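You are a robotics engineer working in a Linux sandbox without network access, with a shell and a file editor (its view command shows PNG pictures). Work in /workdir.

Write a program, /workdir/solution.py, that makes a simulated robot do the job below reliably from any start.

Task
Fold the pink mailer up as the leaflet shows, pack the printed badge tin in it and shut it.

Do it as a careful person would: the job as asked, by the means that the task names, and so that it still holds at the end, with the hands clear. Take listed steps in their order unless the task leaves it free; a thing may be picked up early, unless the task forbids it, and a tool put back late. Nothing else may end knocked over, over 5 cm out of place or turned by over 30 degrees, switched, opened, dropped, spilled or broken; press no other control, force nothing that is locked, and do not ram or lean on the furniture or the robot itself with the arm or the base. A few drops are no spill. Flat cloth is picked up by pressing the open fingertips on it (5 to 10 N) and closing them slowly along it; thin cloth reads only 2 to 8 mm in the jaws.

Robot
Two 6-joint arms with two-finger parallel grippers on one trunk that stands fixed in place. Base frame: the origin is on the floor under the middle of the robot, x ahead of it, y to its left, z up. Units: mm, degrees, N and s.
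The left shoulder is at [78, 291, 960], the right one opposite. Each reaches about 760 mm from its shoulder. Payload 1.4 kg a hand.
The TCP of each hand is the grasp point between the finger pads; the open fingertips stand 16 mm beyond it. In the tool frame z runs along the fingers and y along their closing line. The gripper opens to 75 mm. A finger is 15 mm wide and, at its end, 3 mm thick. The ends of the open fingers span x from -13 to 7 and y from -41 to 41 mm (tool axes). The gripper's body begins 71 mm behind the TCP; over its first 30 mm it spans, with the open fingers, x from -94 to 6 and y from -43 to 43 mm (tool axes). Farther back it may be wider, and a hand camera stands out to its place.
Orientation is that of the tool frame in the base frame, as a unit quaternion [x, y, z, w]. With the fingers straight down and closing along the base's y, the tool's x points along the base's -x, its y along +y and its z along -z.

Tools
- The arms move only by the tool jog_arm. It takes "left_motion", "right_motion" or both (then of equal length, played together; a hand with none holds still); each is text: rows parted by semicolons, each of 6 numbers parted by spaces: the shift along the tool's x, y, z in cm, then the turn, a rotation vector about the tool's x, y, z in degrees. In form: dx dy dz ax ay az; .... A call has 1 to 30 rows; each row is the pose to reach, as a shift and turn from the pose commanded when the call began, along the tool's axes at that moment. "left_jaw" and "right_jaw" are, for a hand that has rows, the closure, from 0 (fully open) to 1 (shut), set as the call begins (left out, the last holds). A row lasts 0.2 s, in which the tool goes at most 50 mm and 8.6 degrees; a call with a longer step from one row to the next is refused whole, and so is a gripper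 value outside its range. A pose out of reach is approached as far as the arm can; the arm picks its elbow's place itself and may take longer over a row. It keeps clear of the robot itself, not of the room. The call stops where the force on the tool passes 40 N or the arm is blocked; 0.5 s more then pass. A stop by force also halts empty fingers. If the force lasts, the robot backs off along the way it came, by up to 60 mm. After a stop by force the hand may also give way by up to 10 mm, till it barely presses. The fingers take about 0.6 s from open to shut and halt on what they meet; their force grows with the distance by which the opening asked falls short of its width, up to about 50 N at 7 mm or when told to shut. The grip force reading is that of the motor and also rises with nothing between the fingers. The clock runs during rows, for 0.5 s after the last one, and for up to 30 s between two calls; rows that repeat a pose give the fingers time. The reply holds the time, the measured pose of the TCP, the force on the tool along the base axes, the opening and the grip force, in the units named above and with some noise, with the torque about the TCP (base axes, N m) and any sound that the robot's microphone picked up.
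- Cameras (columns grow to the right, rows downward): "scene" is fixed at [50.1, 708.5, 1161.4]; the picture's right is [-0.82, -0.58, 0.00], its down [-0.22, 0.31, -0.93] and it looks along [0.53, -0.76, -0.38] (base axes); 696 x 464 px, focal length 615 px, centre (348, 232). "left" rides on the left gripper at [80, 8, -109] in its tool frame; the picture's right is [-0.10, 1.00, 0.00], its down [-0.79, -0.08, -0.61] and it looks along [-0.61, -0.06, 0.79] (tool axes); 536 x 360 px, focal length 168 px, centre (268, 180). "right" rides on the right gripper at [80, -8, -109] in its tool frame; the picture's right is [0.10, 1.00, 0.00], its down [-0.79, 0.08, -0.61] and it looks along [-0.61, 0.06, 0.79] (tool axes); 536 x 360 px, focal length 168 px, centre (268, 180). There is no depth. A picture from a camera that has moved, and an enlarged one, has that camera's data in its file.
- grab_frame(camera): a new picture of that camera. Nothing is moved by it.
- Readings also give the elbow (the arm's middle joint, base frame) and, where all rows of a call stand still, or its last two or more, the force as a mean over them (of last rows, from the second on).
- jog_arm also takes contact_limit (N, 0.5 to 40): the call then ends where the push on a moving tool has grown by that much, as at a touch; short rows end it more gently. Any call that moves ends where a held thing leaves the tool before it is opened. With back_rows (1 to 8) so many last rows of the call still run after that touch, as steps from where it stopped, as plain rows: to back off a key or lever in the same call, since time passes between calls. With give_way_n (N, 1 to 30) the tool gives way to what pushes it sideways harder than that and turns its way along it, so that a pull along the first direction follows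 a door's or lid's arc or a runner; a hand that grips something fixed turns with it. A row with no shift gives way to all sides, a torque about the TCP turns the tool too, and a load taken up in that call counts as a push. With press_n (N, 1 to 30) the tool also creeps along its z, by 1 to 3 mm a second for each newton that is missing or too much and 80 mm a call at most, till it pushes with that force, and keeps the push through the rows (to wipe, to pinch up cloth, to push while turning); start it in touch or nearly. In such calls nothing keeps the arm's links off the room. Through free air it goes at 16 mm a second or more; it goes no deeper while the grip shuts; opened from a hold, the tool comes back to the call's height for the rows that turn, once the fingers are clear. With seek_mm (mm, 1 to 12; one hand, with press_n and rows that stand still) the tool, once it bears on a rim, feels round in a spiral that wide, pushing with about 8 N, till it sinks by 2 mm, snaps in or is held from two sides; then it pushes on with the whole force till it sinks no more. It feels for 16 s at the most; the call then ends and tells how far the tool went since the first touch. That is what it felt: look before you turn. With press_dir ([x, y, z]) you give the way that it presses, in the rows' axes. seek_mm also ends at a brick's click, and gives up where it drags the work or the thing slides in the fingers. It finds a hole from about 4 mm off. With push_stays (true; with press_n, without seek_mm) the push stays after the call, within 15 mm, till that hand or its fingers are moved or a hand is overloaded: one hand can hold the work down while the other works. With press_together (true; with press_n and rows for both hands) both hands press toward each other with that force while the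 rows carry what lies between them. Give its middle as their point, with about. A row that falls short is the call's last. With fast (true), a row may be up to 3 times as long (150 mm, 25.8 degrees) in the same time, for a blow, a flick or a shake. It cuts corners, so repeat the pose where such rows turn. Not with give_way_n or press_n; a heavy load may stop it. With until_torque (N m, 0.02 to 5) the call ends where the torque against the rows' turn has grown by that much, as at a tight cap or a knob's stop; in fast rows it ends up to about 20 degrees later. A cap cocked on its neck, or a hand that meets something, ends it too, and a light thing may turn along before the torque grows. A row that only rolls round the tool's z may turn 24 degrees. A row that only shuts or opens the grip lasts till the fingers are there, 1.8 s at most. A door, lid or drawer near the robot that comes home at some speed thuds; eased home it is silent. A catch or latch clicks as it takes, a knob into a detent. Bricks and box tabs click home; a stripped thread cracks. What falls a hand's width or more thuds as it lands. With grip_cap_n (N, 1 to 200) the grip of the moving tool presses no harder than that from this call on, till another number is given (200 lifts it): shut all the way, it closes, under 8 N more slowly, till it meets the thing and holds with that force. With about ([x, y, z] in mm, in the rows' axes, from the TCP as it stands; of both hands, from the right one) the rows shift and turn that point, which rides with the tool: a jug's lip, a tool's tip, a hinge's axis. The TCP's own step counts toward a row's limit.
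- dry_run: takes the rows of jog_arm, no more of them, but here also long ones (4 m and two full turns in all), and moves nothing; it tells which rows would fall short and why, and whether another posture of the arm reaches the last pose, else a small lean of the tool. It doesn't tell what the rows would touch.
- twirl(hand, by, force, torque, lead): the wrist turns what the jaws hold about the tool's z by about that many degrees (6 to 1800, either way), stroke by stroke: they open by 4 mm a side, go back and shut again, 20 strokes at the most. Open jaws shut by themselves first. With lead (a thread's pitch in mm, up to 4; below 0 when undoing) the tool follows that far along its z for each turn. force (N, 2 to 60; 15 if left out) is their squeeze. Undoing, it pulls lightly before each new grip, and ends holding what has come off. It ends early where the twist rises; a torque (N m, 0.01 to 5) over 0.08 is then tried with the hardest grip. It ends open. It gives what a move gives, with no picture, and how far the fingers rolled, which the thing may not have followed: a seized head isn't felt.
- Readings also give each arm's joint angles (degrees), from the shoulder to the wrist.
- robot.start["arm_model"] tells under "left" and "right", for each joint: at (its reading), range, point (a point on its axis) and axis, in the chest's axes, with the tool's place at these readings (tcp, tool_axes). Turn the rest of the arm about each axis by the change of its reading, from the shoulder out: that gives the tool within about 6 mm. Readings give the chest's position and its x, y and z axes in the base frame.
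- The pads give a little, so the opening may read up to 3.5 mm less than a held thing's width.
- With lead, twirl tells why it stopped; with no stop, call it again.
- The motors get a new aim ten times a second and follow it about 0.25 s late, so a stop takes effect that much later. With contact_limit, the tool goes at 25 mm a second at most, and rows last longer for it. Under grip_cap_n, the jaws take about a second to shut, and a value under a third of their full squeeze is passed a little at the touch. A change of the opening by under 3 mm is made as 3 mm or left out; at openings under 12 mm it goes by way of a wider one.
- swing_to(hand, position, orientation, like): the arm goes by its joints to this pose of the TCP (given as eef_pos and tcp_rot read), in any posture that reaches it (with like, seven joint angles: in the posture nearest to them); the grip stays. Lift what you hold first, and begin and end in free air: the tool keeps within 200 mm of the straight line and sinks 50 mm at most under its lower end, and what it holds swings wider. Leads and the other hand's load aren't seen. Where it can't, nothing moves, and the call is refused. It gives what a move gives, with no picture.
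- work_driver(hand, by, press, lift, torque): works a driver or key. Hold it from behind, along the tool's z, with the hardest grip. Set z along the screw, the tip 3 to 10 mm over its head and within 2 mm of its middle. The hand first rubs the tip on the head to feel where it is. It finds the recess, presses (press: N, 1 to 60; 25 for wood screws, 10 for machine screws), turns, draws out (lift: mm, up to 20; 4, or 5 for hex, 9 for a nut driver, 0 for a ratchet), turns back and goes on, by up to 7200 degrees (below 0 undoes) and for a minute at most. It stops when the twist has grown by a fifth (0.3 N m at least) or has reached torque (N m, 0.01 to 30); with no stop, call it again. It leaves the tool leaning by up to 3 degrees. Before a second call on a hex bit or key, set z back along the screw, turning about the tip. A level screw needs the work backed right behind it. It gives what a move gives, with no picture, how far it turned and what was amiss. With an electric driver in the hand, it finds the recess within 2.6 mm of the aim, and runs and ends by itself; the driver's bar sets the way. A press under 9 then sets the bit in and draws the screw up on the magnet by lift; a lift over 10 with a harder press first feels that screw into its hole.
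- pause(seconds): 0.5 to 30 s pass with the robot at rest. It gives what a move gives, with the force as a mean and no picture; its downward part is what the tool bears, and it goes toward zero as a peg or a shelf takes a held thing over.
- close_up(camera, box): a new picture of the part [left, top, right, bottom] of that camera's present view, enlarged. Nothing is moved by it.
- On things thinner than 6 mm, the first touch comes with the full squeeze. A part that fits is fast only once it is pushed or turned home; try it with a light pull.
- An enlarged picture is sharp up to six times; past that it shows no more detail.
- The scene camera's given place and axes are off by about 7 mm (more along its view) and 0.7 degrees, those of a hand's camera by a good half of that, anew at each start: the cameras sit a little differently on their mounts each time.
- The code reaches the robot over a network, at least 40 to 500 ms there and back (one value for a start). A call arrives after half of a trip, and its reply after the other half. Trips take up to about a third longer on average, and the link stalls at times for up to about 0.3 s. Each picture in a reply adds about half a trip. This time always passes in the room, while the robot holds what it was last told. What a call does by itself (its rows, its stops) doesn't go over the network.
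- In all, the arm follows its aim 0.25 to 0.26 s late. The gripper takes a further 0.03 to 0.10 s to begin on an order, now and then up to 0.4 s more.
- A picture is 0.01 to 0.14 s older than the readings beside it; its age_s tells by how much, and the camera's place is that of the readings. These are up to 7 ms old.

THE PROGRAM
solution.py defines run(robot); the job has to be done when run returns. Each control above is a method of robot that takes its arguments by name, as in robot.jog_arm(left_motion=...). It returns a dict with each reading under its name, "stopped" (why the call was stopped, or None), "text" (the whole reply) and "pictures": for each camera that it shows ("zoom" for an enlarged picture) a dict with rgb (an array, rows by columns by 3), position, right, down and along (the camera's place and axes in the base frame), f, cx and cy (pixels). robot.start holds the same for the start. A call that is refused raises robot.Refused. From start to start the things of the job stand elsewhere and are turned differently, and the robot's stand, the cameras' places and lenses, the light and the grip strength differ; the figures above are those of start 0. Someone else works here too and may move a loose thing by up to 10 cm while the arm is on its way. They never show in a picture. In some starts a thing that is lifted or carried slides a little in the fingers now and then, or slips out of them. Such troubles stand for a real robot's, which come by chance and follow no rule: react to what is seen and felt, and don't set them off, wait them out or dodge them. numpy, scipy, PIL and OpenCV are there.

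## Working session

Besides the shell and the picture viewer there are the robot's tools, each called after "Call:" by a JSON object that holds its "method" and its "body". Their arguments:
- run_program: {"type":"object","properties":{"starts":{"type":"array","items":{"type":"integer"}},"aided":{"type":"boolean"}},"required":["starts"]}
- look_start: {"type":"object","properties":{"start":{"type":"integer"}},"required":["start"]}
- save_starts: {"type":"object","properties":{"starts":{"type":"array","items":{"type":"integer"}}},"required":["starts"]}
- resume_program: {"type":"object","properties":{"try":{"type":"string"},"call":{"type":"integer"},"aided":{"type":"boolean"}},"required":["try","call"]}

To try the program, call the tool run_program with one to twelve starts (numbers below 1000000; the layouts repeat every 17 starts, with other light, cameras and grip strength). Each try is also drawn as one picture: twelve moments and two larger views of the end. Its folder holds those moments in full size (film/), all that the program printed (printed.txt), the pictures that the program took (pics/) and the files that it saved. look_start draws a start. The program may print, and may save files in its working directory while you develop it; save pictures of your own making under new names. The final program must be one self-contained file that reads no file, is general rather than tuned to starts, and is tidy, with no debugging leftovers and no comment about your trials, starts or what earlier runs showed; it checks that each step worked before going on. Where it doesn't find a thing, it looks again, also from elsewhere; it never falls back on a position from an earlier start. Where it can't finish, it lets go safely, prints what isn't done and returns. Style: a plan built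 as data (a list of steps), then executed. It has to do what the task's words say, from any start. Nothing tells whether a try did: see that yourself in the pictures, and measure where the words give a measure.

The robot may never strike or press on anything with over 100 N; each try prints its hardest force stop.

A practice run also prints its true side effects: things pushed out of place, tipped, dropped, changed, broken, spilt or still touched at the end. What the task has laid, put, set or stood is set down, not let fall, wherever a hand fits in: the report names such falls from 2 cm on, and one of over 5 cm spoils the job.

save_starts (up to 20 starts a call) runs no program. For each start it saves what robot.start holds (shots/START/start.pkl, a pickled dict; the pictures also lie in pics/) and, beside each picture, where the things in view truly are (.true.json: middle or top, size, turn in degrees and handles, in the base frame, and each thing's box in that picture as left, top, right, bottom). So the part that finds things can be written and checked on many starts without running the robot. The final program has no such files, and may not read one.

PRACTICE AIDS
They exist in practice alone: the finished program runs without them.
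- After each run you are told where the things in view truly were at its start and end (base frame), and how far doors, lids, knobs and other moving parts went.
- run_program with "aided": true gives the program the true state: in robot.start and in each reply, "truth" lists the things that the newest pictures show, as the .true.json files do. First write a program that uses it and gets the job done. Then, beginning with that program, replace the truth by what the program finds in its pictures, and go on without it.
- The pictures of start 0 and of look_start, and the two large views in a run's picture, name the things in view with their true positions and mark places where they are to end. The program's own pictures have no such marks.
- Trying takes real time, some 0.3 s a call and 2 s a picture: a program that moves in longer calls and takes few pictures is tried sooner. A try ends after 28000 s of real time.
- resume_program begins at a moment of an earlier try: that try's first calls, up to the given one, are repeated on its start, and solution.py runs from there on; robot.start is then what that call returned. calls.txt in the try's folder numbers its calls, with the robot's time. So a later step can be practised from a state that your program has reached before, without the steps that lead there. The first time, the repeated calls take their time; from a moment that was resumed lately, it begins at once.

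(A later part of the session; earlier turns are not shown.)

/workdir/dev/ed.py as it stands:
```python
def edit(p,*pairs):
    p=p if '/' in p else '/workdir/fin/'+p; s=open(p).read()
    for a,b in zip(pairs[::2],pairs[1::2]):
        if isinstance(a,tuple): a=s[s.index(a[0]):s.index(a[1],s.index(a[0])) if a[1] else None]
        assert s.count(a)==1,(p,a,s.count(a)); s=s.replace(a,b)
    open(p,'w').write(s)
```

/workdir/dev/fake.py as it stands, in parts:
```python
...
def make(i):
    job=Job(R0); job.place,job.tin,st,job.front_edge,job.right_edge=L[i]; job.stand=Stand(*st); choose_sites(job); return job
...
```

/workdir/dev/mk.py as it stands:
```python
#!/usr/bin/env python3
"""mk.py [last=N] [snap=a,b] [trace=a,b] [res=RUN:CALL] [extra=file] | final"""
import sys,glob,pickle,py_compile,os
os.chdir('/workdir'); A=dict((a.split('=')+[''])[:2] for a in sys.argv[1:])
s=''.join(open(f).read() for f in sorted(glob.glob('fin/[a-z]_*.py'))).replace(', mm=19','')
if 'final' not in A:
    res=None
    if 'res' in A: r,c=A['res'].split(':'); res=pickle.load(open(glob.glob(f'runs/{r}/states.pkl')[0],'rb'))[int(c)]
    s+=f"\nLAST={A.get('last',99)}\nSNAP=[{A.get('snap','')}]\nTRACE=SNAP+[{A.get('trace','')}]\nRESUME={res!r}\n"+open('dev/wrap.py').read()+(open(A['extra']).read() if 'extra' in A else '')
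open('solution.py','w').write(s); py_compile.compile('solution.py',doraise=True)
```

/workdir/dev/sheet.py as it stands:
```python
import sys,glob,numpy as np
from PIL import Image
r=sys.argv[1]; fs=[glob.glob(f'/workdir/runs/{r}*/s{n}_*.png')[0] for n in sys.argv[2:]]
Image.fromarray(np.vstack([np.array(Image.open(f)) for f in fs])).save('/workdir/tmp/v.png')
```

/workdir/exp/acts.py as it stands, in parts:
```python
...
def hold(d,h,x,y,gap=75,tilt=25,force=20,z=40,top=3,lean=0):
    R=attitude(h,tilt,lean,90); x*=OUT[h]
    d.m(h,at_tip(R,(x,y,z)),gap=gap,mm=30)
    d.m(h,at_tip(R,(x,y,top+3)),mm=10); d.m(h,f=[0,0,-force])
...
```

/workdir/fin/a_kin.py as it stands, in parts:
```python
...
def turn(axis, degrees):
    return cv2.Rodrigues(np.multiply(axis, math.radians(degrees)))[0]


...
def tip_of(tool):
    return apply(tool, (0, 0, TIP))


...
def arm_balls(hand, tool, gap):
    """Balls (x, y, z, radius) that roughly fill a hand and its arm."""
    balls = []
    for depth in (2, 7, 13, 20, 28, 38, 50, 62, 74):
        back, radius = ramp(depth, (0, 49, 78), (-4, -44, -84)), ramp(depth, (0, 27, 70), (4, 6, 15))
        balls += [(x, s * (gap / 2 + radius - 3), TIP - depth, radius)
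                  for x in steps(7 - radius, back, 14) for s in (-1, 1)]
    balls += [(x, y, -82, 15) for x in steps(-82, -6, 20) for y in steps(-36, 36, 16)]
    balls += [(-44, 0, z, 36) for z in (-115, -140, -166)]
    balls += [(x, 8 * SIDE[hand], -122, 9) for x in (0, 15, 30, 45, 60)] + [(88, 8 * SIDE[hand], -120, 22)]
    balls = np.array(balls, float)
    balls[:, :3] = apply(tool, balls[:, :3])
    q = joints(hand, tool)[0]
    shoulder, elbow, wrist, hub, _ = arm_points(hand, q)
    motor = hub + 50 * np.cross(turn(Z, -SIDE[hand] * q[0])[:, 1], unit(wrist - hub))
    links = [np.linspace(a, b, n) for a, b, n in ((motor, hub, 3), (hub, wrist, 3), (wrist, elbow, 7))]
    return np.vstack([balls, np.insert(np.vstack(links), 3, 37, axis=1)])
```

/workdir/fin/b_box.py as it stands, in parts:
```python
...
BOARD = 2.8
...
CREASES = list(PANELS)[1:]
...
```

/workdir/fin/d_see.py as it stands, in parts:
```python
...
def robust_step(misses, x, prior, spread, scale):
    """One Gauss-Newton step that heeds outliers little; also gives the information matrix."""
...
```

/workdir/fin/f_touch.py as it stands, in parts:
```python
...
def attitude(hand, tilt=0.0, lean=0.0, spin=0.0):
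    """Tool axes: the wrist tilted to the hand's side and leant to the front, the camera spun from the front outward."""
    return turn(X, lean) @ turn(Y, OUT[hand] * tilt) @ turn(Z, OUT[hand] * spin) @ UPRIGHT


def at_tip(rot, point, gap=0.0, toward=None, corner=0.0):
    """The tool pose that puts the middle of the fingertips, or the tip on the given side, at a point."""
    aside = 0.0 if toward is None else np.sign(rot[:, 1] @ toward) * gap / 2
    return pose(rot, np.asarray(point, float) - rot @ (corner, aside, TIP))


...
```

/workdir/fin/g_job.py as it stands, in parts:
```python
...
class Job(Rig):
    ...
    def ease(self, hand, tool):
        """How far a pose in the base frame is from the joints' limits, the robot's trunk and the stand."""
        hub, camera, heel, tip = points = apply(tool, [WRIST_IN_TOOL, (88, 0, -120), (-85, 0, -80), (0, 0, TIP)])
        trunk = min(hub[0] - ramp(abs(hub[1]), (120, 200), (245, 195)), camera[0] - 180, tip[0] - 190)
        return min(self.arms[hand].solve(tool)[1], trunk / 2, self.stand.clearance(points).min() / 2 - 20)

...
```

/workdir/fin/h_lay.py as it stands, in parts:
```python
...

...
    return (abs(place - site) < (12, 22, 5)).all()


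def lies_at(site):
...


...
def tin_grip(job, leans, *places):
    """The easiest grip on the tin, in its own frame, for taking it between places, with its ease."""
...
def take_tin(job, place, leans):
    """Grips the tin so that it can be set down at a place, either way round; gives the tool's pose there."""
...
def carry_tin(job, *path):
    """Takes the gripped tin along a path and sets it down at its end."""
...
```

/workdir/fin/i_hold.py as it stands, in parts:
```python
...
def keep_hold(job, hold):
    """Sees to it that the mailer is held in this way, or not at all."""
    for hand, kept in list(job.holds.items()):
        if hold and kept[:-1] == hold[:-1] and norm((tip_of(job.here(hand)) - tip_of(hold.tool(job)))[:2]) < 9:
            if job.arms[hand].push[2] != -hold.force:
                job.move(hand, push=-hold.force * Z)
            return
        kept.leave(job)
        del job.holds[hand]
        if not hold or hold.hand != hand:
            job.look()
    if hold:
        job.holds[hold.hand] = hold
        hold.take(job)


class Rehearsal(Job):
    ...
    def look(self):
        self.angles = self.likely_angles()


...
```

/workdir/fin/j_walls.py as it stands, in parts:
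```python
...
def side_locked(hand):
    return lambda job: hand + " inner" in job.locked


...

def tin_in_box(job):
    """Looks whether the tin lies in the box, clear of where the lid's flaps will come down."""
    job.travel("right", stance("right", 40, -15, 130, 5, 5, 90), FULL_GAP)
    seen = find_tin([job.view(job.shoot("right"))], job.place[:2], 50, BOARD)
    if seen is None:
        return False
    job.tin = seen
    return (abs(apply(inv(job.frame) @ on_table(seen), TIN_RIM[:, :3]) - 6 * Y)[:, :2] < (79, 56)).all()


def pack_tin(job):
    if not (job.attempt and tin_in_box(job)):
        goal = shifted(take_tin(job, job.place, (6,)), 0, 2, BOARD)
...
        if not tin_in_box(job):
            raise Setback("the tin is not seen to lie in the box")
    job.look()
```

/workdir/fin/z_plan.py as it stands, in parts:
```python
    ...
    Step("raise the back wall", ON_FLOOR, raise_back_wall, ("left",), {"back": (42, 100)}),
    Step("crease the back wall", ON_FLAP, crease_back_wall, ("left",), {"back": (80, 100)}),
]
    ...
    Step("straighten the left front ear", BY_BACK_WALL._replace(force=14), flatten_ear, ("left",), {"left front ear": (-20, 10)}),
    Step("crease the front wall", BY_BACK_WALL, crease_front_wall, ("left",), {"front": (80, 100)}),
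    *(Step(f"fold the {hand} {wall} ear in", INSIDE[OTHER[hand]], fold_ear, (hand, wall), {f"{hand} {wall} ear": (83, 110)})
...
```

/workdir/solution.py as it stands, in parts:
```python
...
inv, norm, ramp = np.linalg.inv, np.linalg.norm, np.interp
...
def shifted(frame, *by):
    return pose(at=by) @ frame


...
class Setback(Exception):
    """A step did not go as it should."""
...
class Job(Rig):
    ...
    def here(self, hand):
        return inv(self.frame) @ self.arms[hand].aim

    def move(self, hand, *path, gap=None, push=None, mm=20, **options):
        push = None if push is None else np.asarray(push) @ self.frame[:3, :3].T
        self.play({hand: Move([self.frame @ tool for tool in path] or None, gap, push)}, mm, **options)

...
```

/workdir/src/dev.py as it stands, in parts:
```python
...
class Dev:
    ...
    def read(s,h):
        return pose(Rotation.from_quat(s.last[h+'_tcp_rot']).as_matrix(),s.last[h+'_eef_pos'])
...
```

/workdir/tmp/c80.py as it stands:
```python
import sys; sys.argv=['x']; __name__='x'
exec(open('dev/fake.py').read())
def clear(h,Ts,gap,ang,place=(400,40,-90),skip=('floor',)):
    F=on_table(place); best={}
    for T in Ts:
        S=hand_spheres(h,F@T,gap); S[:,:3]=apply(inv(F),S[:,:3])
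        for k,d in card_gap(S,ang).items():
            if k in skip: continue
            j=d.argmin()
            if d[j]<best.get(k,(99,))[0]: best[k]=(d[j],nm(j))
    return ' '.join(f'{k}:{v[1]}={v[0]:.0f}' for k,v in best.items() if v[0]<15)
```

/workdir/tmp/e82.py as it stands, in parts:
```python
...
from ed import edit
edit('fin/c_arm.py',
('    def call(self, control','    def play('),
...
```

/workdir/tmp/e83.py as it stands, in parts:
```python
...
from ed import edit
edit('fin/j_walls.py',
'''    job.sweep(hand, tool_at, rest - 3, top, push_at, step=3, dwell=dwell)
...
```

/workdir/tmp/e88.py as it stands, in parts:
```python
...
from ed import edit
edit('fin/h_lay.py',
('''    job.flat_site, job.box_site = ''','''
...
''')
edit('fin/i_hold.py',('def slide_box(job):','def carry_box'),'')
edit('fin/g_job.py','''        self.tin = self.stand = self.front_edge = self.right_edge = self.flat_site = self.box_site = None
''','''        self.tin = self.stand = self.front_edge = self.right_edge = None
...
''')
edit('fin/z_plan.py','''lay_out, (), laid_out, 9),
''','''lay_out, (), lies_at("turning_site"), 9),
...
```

```bash
cd /workdir && cat fin/d_see.py fin/e_find.py
```

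```text
# ---------------------------------------------------------------- seeing the mailer

DIRECTIONS = 16
Rim = namedtuple("Rim", "panel point round pixel normal weight")


def sample(image, pixels):
    pixels = pixels.astype(np.float32)
    return cv2.remap(image, pixels[..., 0], pixels[..., 1], cv2.INTER_LINEAR, borderMode=cv2.BORDER_REPLICATE)


def nearest_drop(level, strength, pixels, normals, reach):
    """How far along each normal the picture falls most steeply, and how steeply by the second measure."""
    along = np.arange(-reach - 1.5, reach + 1.6, 0.5)
    lines = pixels[:, None] + normals[:, None] * along[:, None]
    drop, steep = (values[:, :-2] - values[:, 2:] for values in (sample(level, lines), sample(strength, lines)))
    along = along[1:-1]
    peaks = (steep >= np.roll(steep, 1, 1)) & (steep >= np.roll(steep, -1, 1)) & (abs(along) <= reach)
    best = (np.minimum(steep, 0.08) * peaks * np.exp(-(along / reach) ** 2)).argmax(1)
    rows = np.arange(len(best))
    share = np.clip(drop - 0.4 * drop[rows, best, None], 1e-9, None) * (abs(along - along[best, None]) < 1.6)
    return share @ along / share.sum(1), (steep * peaks)[rows, best]


class View:
    """A picture with its camera's pose, its pinkness, and where the hands hide things."""

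    def __init__(self, picture, camera, balls):
        self.camera, self.f = camera, picture["f"]
        self.centre = np.array([picture["cx"], picture["cy"]]) - 0.5
        self.rgb = cv2.GaussianBlur(picture["rgb"].astype(np.float32), (0, 0), 0.7)
        self.size = np.array(self.rgb.shape[1::-1])
        red, green, blue = cv2.split(self.rgb)
        self.tint = red + 0.7 * blue - 1.7 * green
        self.pink = self.tint / (red + 25)
        self.free = self.depth_of_balls(apply(inv(camera), balls[:, :3]), balls[:, 3])
        self.to_edge = self.edge_distances()

    def depth_of_balls(self, centres, radii):
        centres, radii = (v[norm(centres, axis=1) > radii + 20] for v in (centres, radii))
        rays = unit(self.rays(np.mgrid[1.5:self.size[0]:4, 1.5:self.size[1]:4].T))
        reach = rays @ centres.T
        met = (reach > 0) & (norm(centres, axis=1) ** 2 - reach ** 2 < radii ** 2)
        depth = np.where(met, (reach - radii) * rays[..., 2:], 1e4).min(-1).astype(np.float32)
        return cv2.resize(cv2.erode(depth, None), self.size, interpolation=cv2.INTER_NEAREST)

    def edge_distances(self):
        """For each direction, the distance from each pixel to a place where pink ends in that direction."""
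        dx, dy = (cv2.Sobel(self.pink, cv2.CV_32F, *order) for order in ((1, 0), (0, 1)))
        edge = cv2.Canny((dx * 1000).astype(np.int16), (dy * 1000).astype(np.int16), 140, 220, L2gradient=True) > 0
        edge &= cv2.dilate(self.pink, np.ones((5, 5))) > 0.1
        way = np.arctan2(-dy, -dx) * DIRECTIONS / math.tau
        off = [abs((way - k + DIRECTIONS / 2) % DIRECTIONS - DIRECTIONS / 2) > 1.1 for k in range(DIRECTIONS)]
        return np.array([cv2.distanceTransform((other | ~edge).astype(np.uint8), cv2.DIST_L2, 3) for other in off])

    def rays(self, pixels):
        return np.insert((pixels - self.centre) / self.f, 2, 1, axis=-1)

    def pixels(self, local):
        return local[..., :2] / np.maximum(local[..., 2:], 1) * self.f + self.centre

    def cells(self, local):
        """Row and column of points given in the camera's frame, and which of them are in plain view."""
        pixels = self.pixels(local)
        column, row = np.moveaxis(np.clip(pixels + 0.5, 0, self.size - 1).astype(int), -1, 0)
        shown = (pixels > 2).all(-1) & (pixels < self.size - 3).all(-1)
        return row, column, shown & (local[..., 2] > 20) & (local[..., 2] < self.free[row, column])

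    def rim(self, frames, chosen=True):
        """The points of the mailer's rims at which pink should be seen to end; frames are in the camera's frame."""
        back = inv(frames)
        eyes = back[:, :3, 3]
        eye = eyes[RIM_PANEL]
        point = RIM + np.outer(np.where(RIM_CUT, eye[:, 2] > BOARD / 2, 0.5), BOARD * Z)
        local = carried(frames, RIM_PANEL, point)
        keep = chosen & self.cells(local)[2] & (abs(unit(eye - point)[:, 2]) > 0.08)
        panel, way, cut, point, local, eye = (v[keep] for v in (RIM_PANEL, RIM_WAY, RIM_CUT, point, local, eye))
        pixel = self.pixels(local)
        run = self.pixels(carried(frames, panel, point + way)) - pixel
        normal = unit(run)[:, ::-1] * (-1, 1) * np.sign(eye[:, 2:] - BOARD / 2)
        band = ((self.pixels(carried(frames, panel, point * (1, 1, -1) + BOARD * Z)) - pixel) * normal).sum(1)
        scale = self.f / local[:, 2]

        def depth_of_card(pixels):
            rays = self.rays(pixels) @ frames[:, :3, :3]
            depth = (BOARD / 2 - eyes[:, 2:]) / (rays[..., 2] + 1e-9)
            number = np.arange(len(frames))[:, None]
            met = (panel_at(eyes[:, None] + rays * depth[..., None]) == number) & (depth > 0) & (panel != number)
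            return np.where(met, depth, np.inf).min(0)

        here, beyond = (depth_of_card(pixel + normal * out[:, None]) for out in (-scale, 1 + 3 * scale))
        keep = (np.minimum(here, beyond) > local[:, 2] + np.where(cut, 1, -3)) & (np.isinf(beyond) | (band > 0.9))
        weight = np.minimum(1, 2 * norm(run, axis=1)) * np.where(cut, 1, 0.6)
        return Rim(*(v[keep] for v in (panel, point, ~cut * scale * BOARD / 2, pixel, normal, weight)))

    def on_edges(self, local, normals, slack):
        row, column, shown = self.cells(local)
        way = np.round(np.arctan2(normals[:, 1], normals[:, 0]) * DIRECTIONS / math.tau).astype(int)
        slack = 1 + slack * self.f / np.maximum(local[..., 2], 20)
        return shown / (1 + (self.to_edge[way, row, column].clip(max=99) / slack) ** 2)

    def agreement(self, frames, slack):
        """How well a mailer with its panels at these frames explains the picture."""
        frames = inv(self.camera) @ frames
        rim, covered = self.rim(frames), np.zeros(self.pink.shape, np.uint8)
        for frame, outline in zip(frames, OUTLINES):
            cv2.fillPoly(covered, [np.int32(self.pixels(apply(frame, outline)) * 8)], 1, shift=3)
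        pink = np.clip((self.pink[(covered > 0) & (self.free > 5000)] - 0.1) / 0.04, -1, 1)
        found = self.on_edges(carried(frames, rim.panel, rim.point), rim.normal, slack)
        return rim.weight @ (found - 0.35) + 0.04 * pink.sum()

    def match(self, frames, reach, chosen=True):
        """The rim's points moved to where the picture shows them, and the share of them that it shows."""
        rim = self.rim(frames, chosen)
        if not len(rim.panel):
            return rim, 0.0
        out, steep = nearest_drop(self.tint, self.pink, rim.pixel + rim.normal * rim.round[:, None], rim.normal, reach)
        found = steep > 0.02
        return Rim(*(v[found] for v in rim._replace(pixel=rim.pixel + rim.normal * out[:, None]))), found.mean()

    def misses(self, frames, rim):
        return ((self.pixels(carried(frames, rim.panel, rim.point)) - rim.pixel) * rim.normal).sum(1) * rim.weight


def robust_step(misses, x, prior, spread, scale):
    """One Gauss-Newton step that heeds outliers little; also gives the information matrix."""
    now = misses(x)
    slope = np.array([misses(x + nudge) - now for nudge in 0.01 * np.eye(len(x))]).T / 0.01
    step = np.zeros(len(x))
    for _ in range(4):
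        weighted = slope.T / (scale ** 2 + (now + slope @ step) ** 2) / 4
        information = weighted @ slope + np.diag(spread ** -2.0)
        step = -np.linalg.solve(information, weighted @ now + (x - prior) / spread ** 2)
    return x + step, information


def refine_mailer(views, place, angles):
    """Fits the mailer's place and crease angles to the rims; also gives the share of the rims that is seen."""
    count = 3 + len(CREASES)
    x = prior = np.r_[place, [angles[name] for name in CREASES], np.zeros(6 * len(views))]
    spread = np.r_[6, 6, 3, np.full(len(CREASES), 3), np.tile([0.6] * 3 + [0.2] * 3, len(views))]

    def frames(x):
        world = standing(x[:3], dict(zip(CREASES, x[3:count])))
        return [inv(view.camera @ from_six(six)) @ world for view, six in zip(views, x[count:].reshape(-1, 6))]

    for reach in (7, 5, 4, 3, 2, 2):
        rims, shares = zip(*(view.match(local, reach) for view, local in zip(views, frames(x))))
        x, information = robust_step(lambda x: np.concatenate(
            [view.misses(local, rim) for view, local, rim in zip(views, frames(x), rims)]), x, prior, spread, reach / 5)
    found = np.array([len(rim.panel) for rim in rims])
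    return x[:3], dict(zip(CREASES, x[3:count])), found.sum() / max((found / np.maximum(shares, 0.01)).sum(), 40)


def search_place(views, place, angles, span, step):
    """The place, up to so far from a given one, at which the mailer's rims best meet the pictures' edges."""
    shifts = np.array(list(itertools.product(np.arange(-span, span + 1, step), repeat=2)))
    yaws = np.arange(-span / 4, span / 4 + 0.1, step / 2)
    frames, score = standing(place, angles), 0
    for view in views:
        rim = view.rim(inv(view.camera) @ frames)
        points = carried(frames, rim.panel, rim.point) - (*place[:2], 0)
        moved = np.insert(shifts + place[:2], 2, 0, axis=1)[:, None]
        score = score + np.array([view.on_edges(apply(inv(view.camera), points @ turn(Z, yaw).T + moved),
                                                rim.normal, step * 0.6) @ rim.weight for yaw in yaws])
    yaw, shift = np.unravel_index(score.argmax(), score.shape)
    return place + np.r_[shifts[shift], yaws[yaw]]


def fit_mailer(views, place, angles, unsure, span=24):
    """Finds the mailer near a place. Unsure holds lists of options, each of which gives some creases' angles."""
    expected, angles = angles, dict(angles)

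    def merit(option):
        frames = standing(place, {**angles, **option})
        surprise = sum(abs(angle - expected[crease]) for crease, angle in option.items())
        return sum(view.agreement(frames, 2.5) for view in views) - min(surprise / 8, 2.5)

    place = refine_mailer(views, search_place(views, place, angles, span, 4 if span < 50 else 8), angles)[0]
    for options in unsure * min(len(unsure), 2):
        angles.update(max(options, key=merit))
    return refine_mailer(views, place, angles)


# ---------------------------------------------------------------- finding things, and the arms' errors

CELL = 4.0
GROUND = np.mgrid[0:900:CELL, -560:720:CELL].transpose(1, 2, 0)
Sighting = namedtuple("Sighting", "shot camera weight")


def from_above(view, image, ground, height):
    """A picture's values at points of a level plane, and how squarely it shows them, from 0 to 1."""
    points = np.insert(ground, 2, TABLE + height, axis=-1)
    local = apply(inv(view.camera), points)
    return sample(image, view.pixels(local)), view.cells(local)[2] * unit(view.camera[:3, 3] - points)[..., 2] ** 3


def find_blank(views):
    """The rough place of the flat blank: where its shape covers most pink and least else."""
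    votes, count = 0, 0.05
    for view in views:
        pink, shown = from_above(view, view.pink, GROUND, BOARD)
        votes, count = votes + np.sign(pink - 0.1) * shown, count + shown
    around = np.mgrid[-280:281:CELL, -280:281:CELL].transpose(1, 2, 0)
    fits = []
    for yaw in range(-270, 90, 4):
        shape = (panel_at(around @ turn(Z, yaw)[:2, :2]) >= 0).astype(np.float32)
        score = cv2.filter2D((votes / count).astype(np.float32), -1, shape / shape.sum(), borderType=cv2.BORDER_CONSTANT)
        fits.append((score.max(), *GROUND.reshape(-1, 2)[score.argmax()], yaw))
    if max(fits)[0] < 0.25:
        raise Setback("the flat mailer is not to be seen")
    return np.array(max(fits)[1:])


def sight_blank(shot, view, place):
    """The camera's pose in the frame of the flat blank, from the blank's rim alone; None if it doesn't fit."""
    flat, x = standing(place, {}), np.zeros(6)
    for reach in (24, 18, 13, 9, 6, 4, 3, 2, 2):
        rim, share = view.match(inv(view.camera @ from_six(x)) @ flat, reach, RIM_OUTERMOST)
        x, information = robust_step(lambda x: view.misses(inv(view.camera @ from_six(x)) @ flat, rim),
                                     x, np.zeros(6), np.repeat([30.0, 5.0], 3), reach / 8)
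    if share < 0.8 or len(rim.panel) < 70:
        return None
    doubt = inv(information) + np.diag(np.repeat([0.3, 0.1], 3) ** 2)
    return Sighting(shot, inv(on_table(place)) @ view.camera @ from_six(x), inv(np.linalg.cholesky(doubt)))


def fit_errors(rounds, places):
    """Both arms' errors from rounds of sightings, the blank's place in each round, and the misfit of the last."""
    size = 2 * len(ERRORS)

    def misses(x):
        errors = dict(zip(HANDS, x[:size].reshape(2, -1)))
        parts = [(errors[hand] - ERRORS) / ERRORS_SPREAD for hand in HANDS]
        for sightings, place in zip(rounds, x[size:].reshape(-1, 3)):
            parts += [weight @ to_six(inv(on_table(place) @ camera) @ true_camera(shot, errors[shot.hand]))
                      for shot, camera, weight in sightings]
        return np.concatenate(parts)

    fit = least_squares(misses, np.r_[ERRORS, ERRORS, np.ravel(places)], method="lm", ftol=1e-3)
    misfit = np.sqrt(np.mean(fit.fun[-6 * len(rounds[-1]):] ** 2))
    return dict(zip(HANDS, fit.x[:size].reshape(2, -1))), list(fit.x[size:].reshape(-1, 3)), misfit


TIN = np.array([95.0, 55.0, 24.0])
TIN_RIM = np.array(list(along_outline(TIN[:2] / 2 * [(1, -1), (1, 1), (-1, 1), (-1, -1)], 3)))
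TIN_RIM = TIN_RIM[(abs(TIN_RIM[:, :2]) < TIN[:2] / 2 - 12).any(1)]


def find_tin(views, near, within, height=0.0):
    """The place of the tin, a white oblong with a pink print, or None if it isn't seen so near to a point."""
    around = np.mgrid[-within - 70:within + 70:3.0, -within - 70:within + 70:3.0].transpose(1, 2, 0)
    light, printed, count = 0, 0, 0.01
    for view in views:
        green, square = from_above(view, np.log(view.rgb[..., 1] + 20), around + near, height + TIN[2])
        pink = from_above(view, view.pink, around + near, height + TIN[2])[0]
        level = cv2.blur(green * square, (75, 75)) / (cv2.blur(square, (75, 75)) + 1e-6)
        light = light + square * np.where(pink < 0.1, np.clip(green - level, -0.15, 0.25), 0)
        printed, count = printed + square * (pink > 0.3), count + square
    light, printed = (np.float32(image / count) for image in (light, printed))
    allowed = (norm(around, axis=-1) < within) & (cv2.dilate(cv2.blur(printed, (5, 5)), np.ones((11, 11))) > 0.2)
    patch, fits = np.mgrid[-72:73:3.0, -72:73:3.0].transpose(1, 2, 0), []
    for yaw in range(-90, 90, 6):
        beyond = (abs(patch @ turn(Z, yaw)[:2, :2]) - TIN[:2] / 2).max(-1)
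        border, ring = (beyond < 0) & (beyond > -12), (beyond > 4) & (beyond < 16)
        score = cv2.filter2D(light, -1, border / border.sum() - ring / ring.sum()) * allowed
        fits.append((score.max(), *(around + near).reshape(-1, 2)[score.argmax()], yaw))
    return refine_tin(views, np.array(max(fits)[1:]), height) if max(fits)[0] > 0.14 else None


def refine_tin(views, guess, height):
    """Fits the tin's place to those edges of its top that stand against what lies behind it."""
    def pixels(view, place, points):
        return view.pixels(apply(inv(view.camera) @ on_table(place), points + (height + TIN[2]) * Z))

    place, out = guess, np.cross(TIN_RIM[:, 3:], Z)
    for reach in (7, 4, 2):
        edges = []
        for view in views:
            frame = inv(view.camera) @ shifted(on_table(place), 0, 0, height + TIN[2])
            far = (unit(inv(frame)[:3, 3] - TIN_RIM[:, :3]) * out).sum(1) < 0.1
            point, way = np.hsplit(TIN_RIM[far & view.cells(apply(frame, TIN_RIM[:, :3]))[2]], 2)
            if len(point):
                pixel, green = pixels(view, place, point), view.rgb[..., 1] / 255
                normal = unit(pixels(view, place, point + way) - pixel)[:, ::-1] * (-1, 1)
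                offset, steep = nearest_drop(green, green / 2, pixel, normal, reach)
                edges.append((view, point, pixel + normal * offset[:, None], normal * (steep[:, None] > 0.02)))
        if edges:
            place = robust_step(lambda x: np.concatenate(
                [((pixels(view, x, point) - pixel) * normal).sum(1) for view, point, pixel, normal in edges]),
                place, guess, np.full(3, 6.0), reach / 3)[0]
    return place


class Stand(namedtuple("Stand", "frame right left")):
    """The leaflet's stand: the frame of its sloping face, x pointing into it, and its ends along y."""

    def clearance(self, points):
        x, y, _ = np.moveaxis(apply(inv(self.frame), points), -1, 0)
        return np.max([-x, self.right - y, y - self.left], 0)


def stand_frame(x, yaw, slope):
    return pose(turn(Z, yaw) @ turn(Y, slope), (x, 0, TABLE))


def find_stand(views, place):
    """The leaflet's stand: the sloping plane on which all views agree about its pink drawings."""
    drawings = []
    for view in views:
        camera = inv(on_table(place)) @ view.camera
        rays = view.rays(np.mgrid[:view.size[0], :view.size[1]].T) @ camera[:3, :3].T
        blank = panel_at(camera[:3, 3] + rays * camera[2, 3] / np.maximum(-rays[..., 2:], 0.01)) >= 0
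        blank = cv2.dilate(blank.astype(np.uint8), np.ones((9, 9))) > 0
        drawings.append((view.pink > 0.12) & (view.pink < 0.5) & ~blank)
    sheet = np.mgrid[0:1, -300:700:8, 15:200:8].reshape(3, -1).T

    def accord(plane):
        pink, other = 0, 0
        for view, drawing in zip(views, drawings):
            row, column, shown = view.cells(apply(inv(view.camera) @ stand_frame(*plane), sheet))
            pink, other = pink + (shown & drawing[row, column]), other + (shown & ~drawing[row, column])
        return pink * (pink - 1 - 0.3 * other)

    def discord(plane):
        return -accord(plane).sum()

    best = min(itertools.product(range(440, 940, 20), range(-28, 29, 7), [32]), key=discord)
    simplex = best + np.vstack([np.zeros(3), np.diag([10, 4, 4])])
    fit = minimize(discord, best, method="Nelder-Mead", options={"initial_simplex": simplex, "maxfev": 120})
    if fit.fun > -300:
        raise Setback("the leaflet's stand is not to be seen")
    drawn = sheet[accord(fit.x) > 0.3 * accord(fit.x).max(), 1]
    return Stand(stand_frame(*fit.x), drawn.min() - 50, drawn.max() + 50)


def find_table_edge(views, axis, start, span):
    """Where the table or the sight of it ends, going from a start toward the robot (axis 0) or to the right (axis 1)."""
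    along = np.arange(start, start - 330, -3.0)
    ground = np.stack(np.meshgrid(along, np.arange(*span, 4.0), indexing="ij"), -1)[..., ::1 - 2 * axis]
    line, count = 0, 0
    for view in views:
        colour, square = from_above(view, np.log(view.rgb + 20), ground, 0)
        square = np.minimum(square[2:], square[:-2]) * (from_above(view, view.pink, ground, 0)[0][:-2] < 0.08)
        line, count = line + square * (abs(colour[2:] - colour[:-2]).max(-1) > 0.06), count + square
    ended = (line.sum(1) > 0.55 * count.sum(1)) | (count.mean(1) < 0.15)
    return along[1 + np.argmax(np.r_[ended, True])]
```

```bash
cd /workdir && python3 - <<'E'
import sys; sys.path.insert(0,'dev')
from ed import edit
edit('i_hold.py','''    job.move(hand, push=-hold.force * Z)
    job.look()

''','''    job.move(hand, push=-hold.force * Z)
    job.look()
    if not close_to(job.place, course[-1]):
        raise Setback("the box did not come along with the hand")

''')
edit('h_lay.py','''def lies_at(site):
    return lambda job: (abs(job.place - getattr(job, site)) < (12, 22, 5)).all()
''','''def close_to(place, site):
    return (abs(place - site) < (12, 22, 5)).all()


def lies_at(site):
    return lambda job: close_to(job.place, getattr(job, site))
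''')
edit('j_walls.py','''def tin_in_box(job):''','''# ---------------------------------------------------------------- packing

def tin_in_box(job):''',
'''        way = ((175, 0, 12), (175, 0, 66), (0, 0, 66), (0, 0, 0))
        carry_tin(job, shifted(job.here("right"), 0, 0, 14), *(shifted(goal, *by) for by in way))
''','''        over_the_wall = norm((job.tin - job.place)[:2]) > 60
        way = [(175, 0, 12), (175, 0, 66), (0, 0, 66)] if over_the_wall else [(0, 0, 14)]
        carry_tin(job, shifted(job.here("right"), 0, 0, 14), *(shifted(goal, *by) for by in way), goal)
''')
edit('dev/mk.py',"sorted(glob.glob('fin/[a-z]_*.py')))","sorted(glob.glob('fin/[a-z]_*.py'))).replace(', mm=19','')")
E
python3 dev/mk.py final; awk 'length>120{print FILENAME": "FNR": "$0}' solution.py; python3 - <<'E'
import ast,collections,re
s=open('/workdir/solution.py').read(); t=ast.parse(s)
names=[n.name for n in ast.walk(t) if isinstance(n,(ast.FunctionDef,ast.ClassDef))]+[x.id for n in t.body if isinstance(n,ast.Assign) for g in n.targets for x in ast.walk(g) if isinstance(x,ast.Name)]
print([n for n in names if len(re.findall(r'\b'+n+r'\b',s))<2])
for f in ast.walk(t):
    if isinstance(f,ast.FunctionDef):
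        st={x.id for x in ast.walk(f) if isinstance(x,ast.Name) and isinstance(x.ctx,ast.Store)}|{a.arg for a in f.args.args}; ld={x.id for x in ast.walk(f) if isinstance(x,ast.Name) and isinstance(x.ctx,ast.Load)}
        if st-ld-{'_','self'}: print(f.name,st-ld-{'_','self'})
E
for R in runs/062_*; do sed -n "/STEP 23 /,/STEP 32 /p" $R/log.txt | grep -A3 "STEP \(23\|26\|31\)" | grep look | sed -E 's/.*look\[[^]]*\] (\[[^]]*\]).*/\1/' | tr '\n' ' '; echo; done; sed -n "/STEP 22 /,/STEP 23 /p" runs/062_start0/log.txt | grep -v snap | cut -c1-130
```

```text
solution.py: 289: ERRORS_SPREAD = np.array([0.5, 0.7, 0.7, 2, 2, 2, 0.01, 0.05, 0.05, 0.15, 0.15, 0.01, 7, 5, 1.5, 3, 3, 6, 0.4, 0.4, 0.4])
solution.py: 649:         score = cv2.filter2D((votes / count).astype(np.float32), -1, shape / shape.sum(), borderType=cv2.BORDER_CONSTANT)
solution.py: 779:     """Where the table or the sight of it ends, going from a start toward the robot (axis 0) or to the right (axis 1)."""
solution.py: 1817:     Step("straighten the left front ear", BY_BACK_WALL._replace(force=14), flatten_ear, ("left",), {"left front ear": (-20, 10)}),
solution.py: 1819:     *(Step(f"fold the {hand} {wall} ear in", INSIDE[OTHER[hand]], fold_ear, (hand, wall), {f"{hand} {wall} ear": (83, 110)})
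solution.py: 1823:     *(Step(f"roll the {hand} side over the ears and lock it", INSIDE[OTHER[hand]], close_side, (hand,), side_locked(hand), 4)
[]
arm_balls {'shoulder'}
refine_mailer {'information'}
ease {'heel'}
tool {'job'}
play {'mm'}
travel {'gap'}
[388.  38. -84.] [388.  38. -85.] [388.  39. -84.] [379. -37. -96.] [388.  -1. -95.] 
[386.  39. -84.] [386.  39. -84.] [387.  39. -85.] [377. -39. -96.] [389.  -1. -95.] 
[388.  38. -84.] [388.  38. -84.] [389.  38. -85.] [378. -40. -96.] [387.  -2. -95.] 
[388.  38. -84.] [388.  39. -84.] [389.  38. -85.] [377. -40. -96.] [387.  -0. -95.] 
[387.  38. -85.] [387.  38. -85.] [388.  38. -85.] [380. -37. -96.] [386.  -1. -95.] 
[385.  40. -84.] [385.  40. -84.] [386.  40. -84.] [376. -38. -96.] [388.   0. -95.] 
[389.  39. -84.] [389.  39. -84.] [390.  38. -85.] [380. -37. -96.] [388.  -2. -95.] 
[387.  40. -84.] [388.  40. -84.] [388.  39. -85.] [380. -38. -96.] [389.  -1. -95.] 
[421] STEP 22 pack the tin t=924
[422]     take_tin+9 r aim [335.  25.  69.] err [-1. -0. -2.] push [0. 0. 0.] gap 75.0
[425] tin [ 464. -292.  -90.] ([459.0, -288.0, 752.0], 90.0)
[426]     take_tin+16 r aim [335.  25.   9.] err [-1. -1. -1.] push [0. 0. 0.] gap 75.0
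[429]     take_tin+17 r aim [335.  25.   9.] err [-0.  0. -2.] push [0. 0. 0.] gap 55.0
[432]     carry_tin+6 r aim [335.  25.  23.] err [-1. -4. -4.] push [0. 0. 0.] gap 55.0
[435]     carry_tin+6 r aim [175.   2.  24.] err [ 1. -2. -3.] push [0. 0. 0.] gap 55.0
[438]     carry_tin+6 r aim [175.   2.  78.] err [ 1. -3. -3.] push [0. 0. 0.] gap 55.0
[441]     carry_tin+6 r aim [-0.  2. 78.] err [ 2. -4. -4.] push [0. 0. 0.] gap 55.0
[444]     carry_tin+6 r aim [-0.  2. 12.] err [-8.  8. 10.] push [0. 0. 0.] gap 55.0
[447]     carry_tin+11 r aim [-0.  2. 12.] err [-9. 10.  9.] push [ 0.  0. -3.] gap 55.0
[450]     carry_tin+12 r aim [-0.  2. 12.] err [-2.  2.  0.] push [0. 0. 0.] gap 64.0
[453]     carry_tin+13 r aim [-0.  2. 80.] err [ 1. -1. -1.] push [0. 0. 0.] gap 64.0
[456]     tin_in_box+2 r aim [ 40. -15. 130.] err [ 0. -2. -3.] push [0. 0. 0.] gap 75.0
[459] tin [410.  49. -88.] ([405.0, 49.0, 755.0], 92.0)
[460]     withdraw+2 l aim [-201.   -6.  140.] err [-0. -1. -1.] push [0. 0. 0.] gap 0.0
[460]     withdraw+2 r aim [197. -44. 140.] err [-0. -1. -1.] push [0. 0. 0.] gap 0.0
[463]     withdraw+2 l aim [-204.   19.  150.] err [ 1. -0. -1.] push [0. 0. 0.] gap 0.0
[463]     withdraw+2 r aim [204. -19. 150.] err [-1. -2. -1.] push [0. 0. 0.] gap 0.0
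[465]   look[(0.96)] [409.  40. -84.] err [ 5. -2.  0.]  
[466] STEP 23 bring the left wing within reach t=971
```

```bash
cd /workdir && for R in runs/062_*; do sed -n "/STEP 22 /,/STEP 23 /p" $R/log.txt | grep "carry_tin+11" | cut -c1-90; done; sed -n "/STEP 22 /,/STEP 23 /p" runs/062_start0/log.txt | grep -A1 "^\[44[147]\]\|^\[450" | grep snap; python3 dev/sheet.py 062_start0 444 450
```

```text
[447]     carry_tin+11 r aim [-0.  2. 12.] err [-9. 10.  9.] push [ 0.  0. -3.] gap 55.0
[430]     carry_tin+11 r aim [ 0.  2. 12.] err [ 1. -3. -1.] push [ 0.  0. -3.] gap 54.7
[461]     carry_tin+11 r aim [-0.  2. 12.] err [ 1. -2.  1.] push [ 0.  0. -3.] gap 54.9
[441]     carry_tin+11 r aim [-0.  2. 12.] err [ 1. -1.  2.] push [ 0.  0. -3.] gap 54.7
[473]     carry_tin+11 r aim [ 0.  2. 12.] err [-8. 11. 10.] push [ 0.  0. -3.] gap 54.8
[551]     carry_tin+11 r aim [-0.  2. 12.] err [-0. -3.  2.] push [ 0.  0. -3.] gap 54.6
[440]     carry_tin+11 r aim [-0.  2. 12.] err [ 0. -2.  1.] push [ 0.  0. -3.] gap 54.7
[440]     carry_tin+11 r aim [-0.  2. 12.] err [ 0. -1.  2.] push [ 0.  0. -3.] gap 54.6
[443]    snap [403.  42. -85.]  
[446]    snap [403.  42. -85.] 1 
[449]    snap [403.  42. -85.] 1 
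[452]    snap [404.  42. -84.]  lid=-3
```

View /workdir/tmp/v.png

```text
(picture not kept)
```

```bash
cd /workdir && cat > tmp/c91.py <<'E'
exec(open('tmp/c80.py').read())
ang={k:90 for k in CREASES}; ang.update({'lid':0,'tuck':0,'left wing':0,'right wing':0})
for tilt in (-10,5,20,35):
  for y in (2,7):
    Ts=[at_tip(attitude('right',tilt,6,90),(x,y,z)) for x,z in [(0,z) for z in range(12,79,6)]+[(x,78) for x in range(0,175,15)]]
    print(tilt,y,clear('right',Ts,55,ang,skip=('floor','right top','right outer','right inner','right front ear','right back ear')))
job=make(0); job.place=np.array([408,40,-85.]); job.tin=np.array([464,-292,-90.]); e,g=tin_grip(job,(6,),job.tin,job.place); print(e,g[:3,2]*100)
E
python3 tmp/c91.py
```

```text
-10 2 front:fing=7 lid:fing=11 tuck:fing=13 left front ear:fing=6 left back ear:fing=13 left outer:fing=4 left top:fing=3 left inner:fing=3 right wing:fing=11
-10 7 front:fing=12 back:fing=12 lid:fing=6 tuck:fing=9 left front ear:fing=7 left back ear:fing=13 left wing:fing=13 left outer:fing=4 left top:fing=3 left inner:fing=3 right wing:fing=6
5 2 front:fing=10 lid:fing=12 tuck:arm=8 right wing:fing=12
5 7 front:fing=15 back:fing=13 lid:fing=7 tuck:arm=3 right wing:fing=7
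20 2 front:fing=9 lid:fing=11 tuck:arm=7 right wing:fing=11
20 7 front:fing=13 back:fing=13 lid:fing=6 tuck:arm=2 right wing:fing=6
35 2 front:fing=7 lid:fing=11 tuck:arm=6 right wing:fing=11
35 7 front:fing=11 back:fing=10 lid:fing=6 tuck:arm=0 right wing:fing=6
25.947538481465003 [-34.  10. -93.]
```

```bash
cd /workdir && python3 - <<'E'
import sys; sys.path.insert(0,'dev')
from ed import edit
edit('j_walls.py',('def pack_tin','        if not tin_in_box(job):'),'''def pack_tin(job):
    """Sets the tin down in the box, with the wrist leant away from the upright lid on the way."""
    if not (job.attempt and tin_in_box(job)):
        goal = shifted(take_tin(job, job.place, (6,)), 0, 3, BOARD)
        leant = at_tip(turn(X, 5) @ goal[:3, :3], tip_of(goal) + 2 * Y)
        over_the_wall = [(175, 0, 14), (175, 0, 68), (0, 0, 68)] if norm((job.tin - job.place)[:2]) > 60 else []
        way = [shifted(leant, *by) for by in (*over_the_wall, (0, 0, 6))]
        carry_tin(job, shifted(job.here("right"), 0, 0, 14), *way, goal)
''')
edit('c_arm.py','ERRORS_SPREAD = np.array([0.5, 0.7, 0.7, 2, 2, 2, 0.01, 0.05, 0.05, 0.15, 0.15, 0.01, 7, 5, 1.5, 3, 3, 6, 0.4, 0.4, 0.4])',
'ERRORS_SPREAD = np.r_[[0.5, 0.7, 0.7, 2, 2, 2], [0.01, 0.05, 0.05, 0.15, 0.15, 0.01],\n                      [7, 5, 1.5], [3, 3, 6, 0.4, 0.4, 0.4]]')
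edit('e_find.py','cv2.filter2D((votes / count).astype(np.float32), -1','cv2.filter2D(np.float32(votes / count), -1',
'going from a start toward the robot (axis 0) or to the right (axis 1)','from a start toward the robot (axis 0) or to the right (axis 1)')
edit('a_kin.py','    shoulder, elbow, wrist, hub, _ = arm_points','    _, elbow, wrist, hub, _ = arm_points')
edit('d_see.py','        x, information = robust_step(lambda x: np.concatenate(','        x, _ = robust_step(lambda x: np.concatenate(')
edit('g_job.py','hub, camera, heel, tip = points','hub, camera, _, tip = points')
edit('z_plan.py','flatten_ear, ("left",), {"left','flatten_ear, ("left",),\n         {"left',
'''fold_ear, (hand, wall), {f"{hand} {wall} ear": (83, 110)})
      for hand''','''fold_ear, (hand, wall),
           {f"{hand} {wall} ear": (83, 110)}) for hand''',
'''close_side, (hand,), side_locked(hand), 4)
      for hand''','''close_side, (hand,),
           side_locked(hand), 4) for hand''',
'{"back": (80, 100)}),','{"back": (80, 100)}, 4),','{"front": (80, 100)}),','{"front": (80, 100)}, 4),')
E
dev/f.sh all 22 22 | grep -v "^==\|tin \[" | sort | uniq -c | head; python3 dev/mk.py trace=22,33 && python3 dev/mock.py 2 | tail -5
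```

```text
     11  carry_tin+6 r 9 | floor:tip=4@4-8
      1  carry_tin+6 r 9 | floor:tip=6@6-8
mock ok t=1271 calls=606
```

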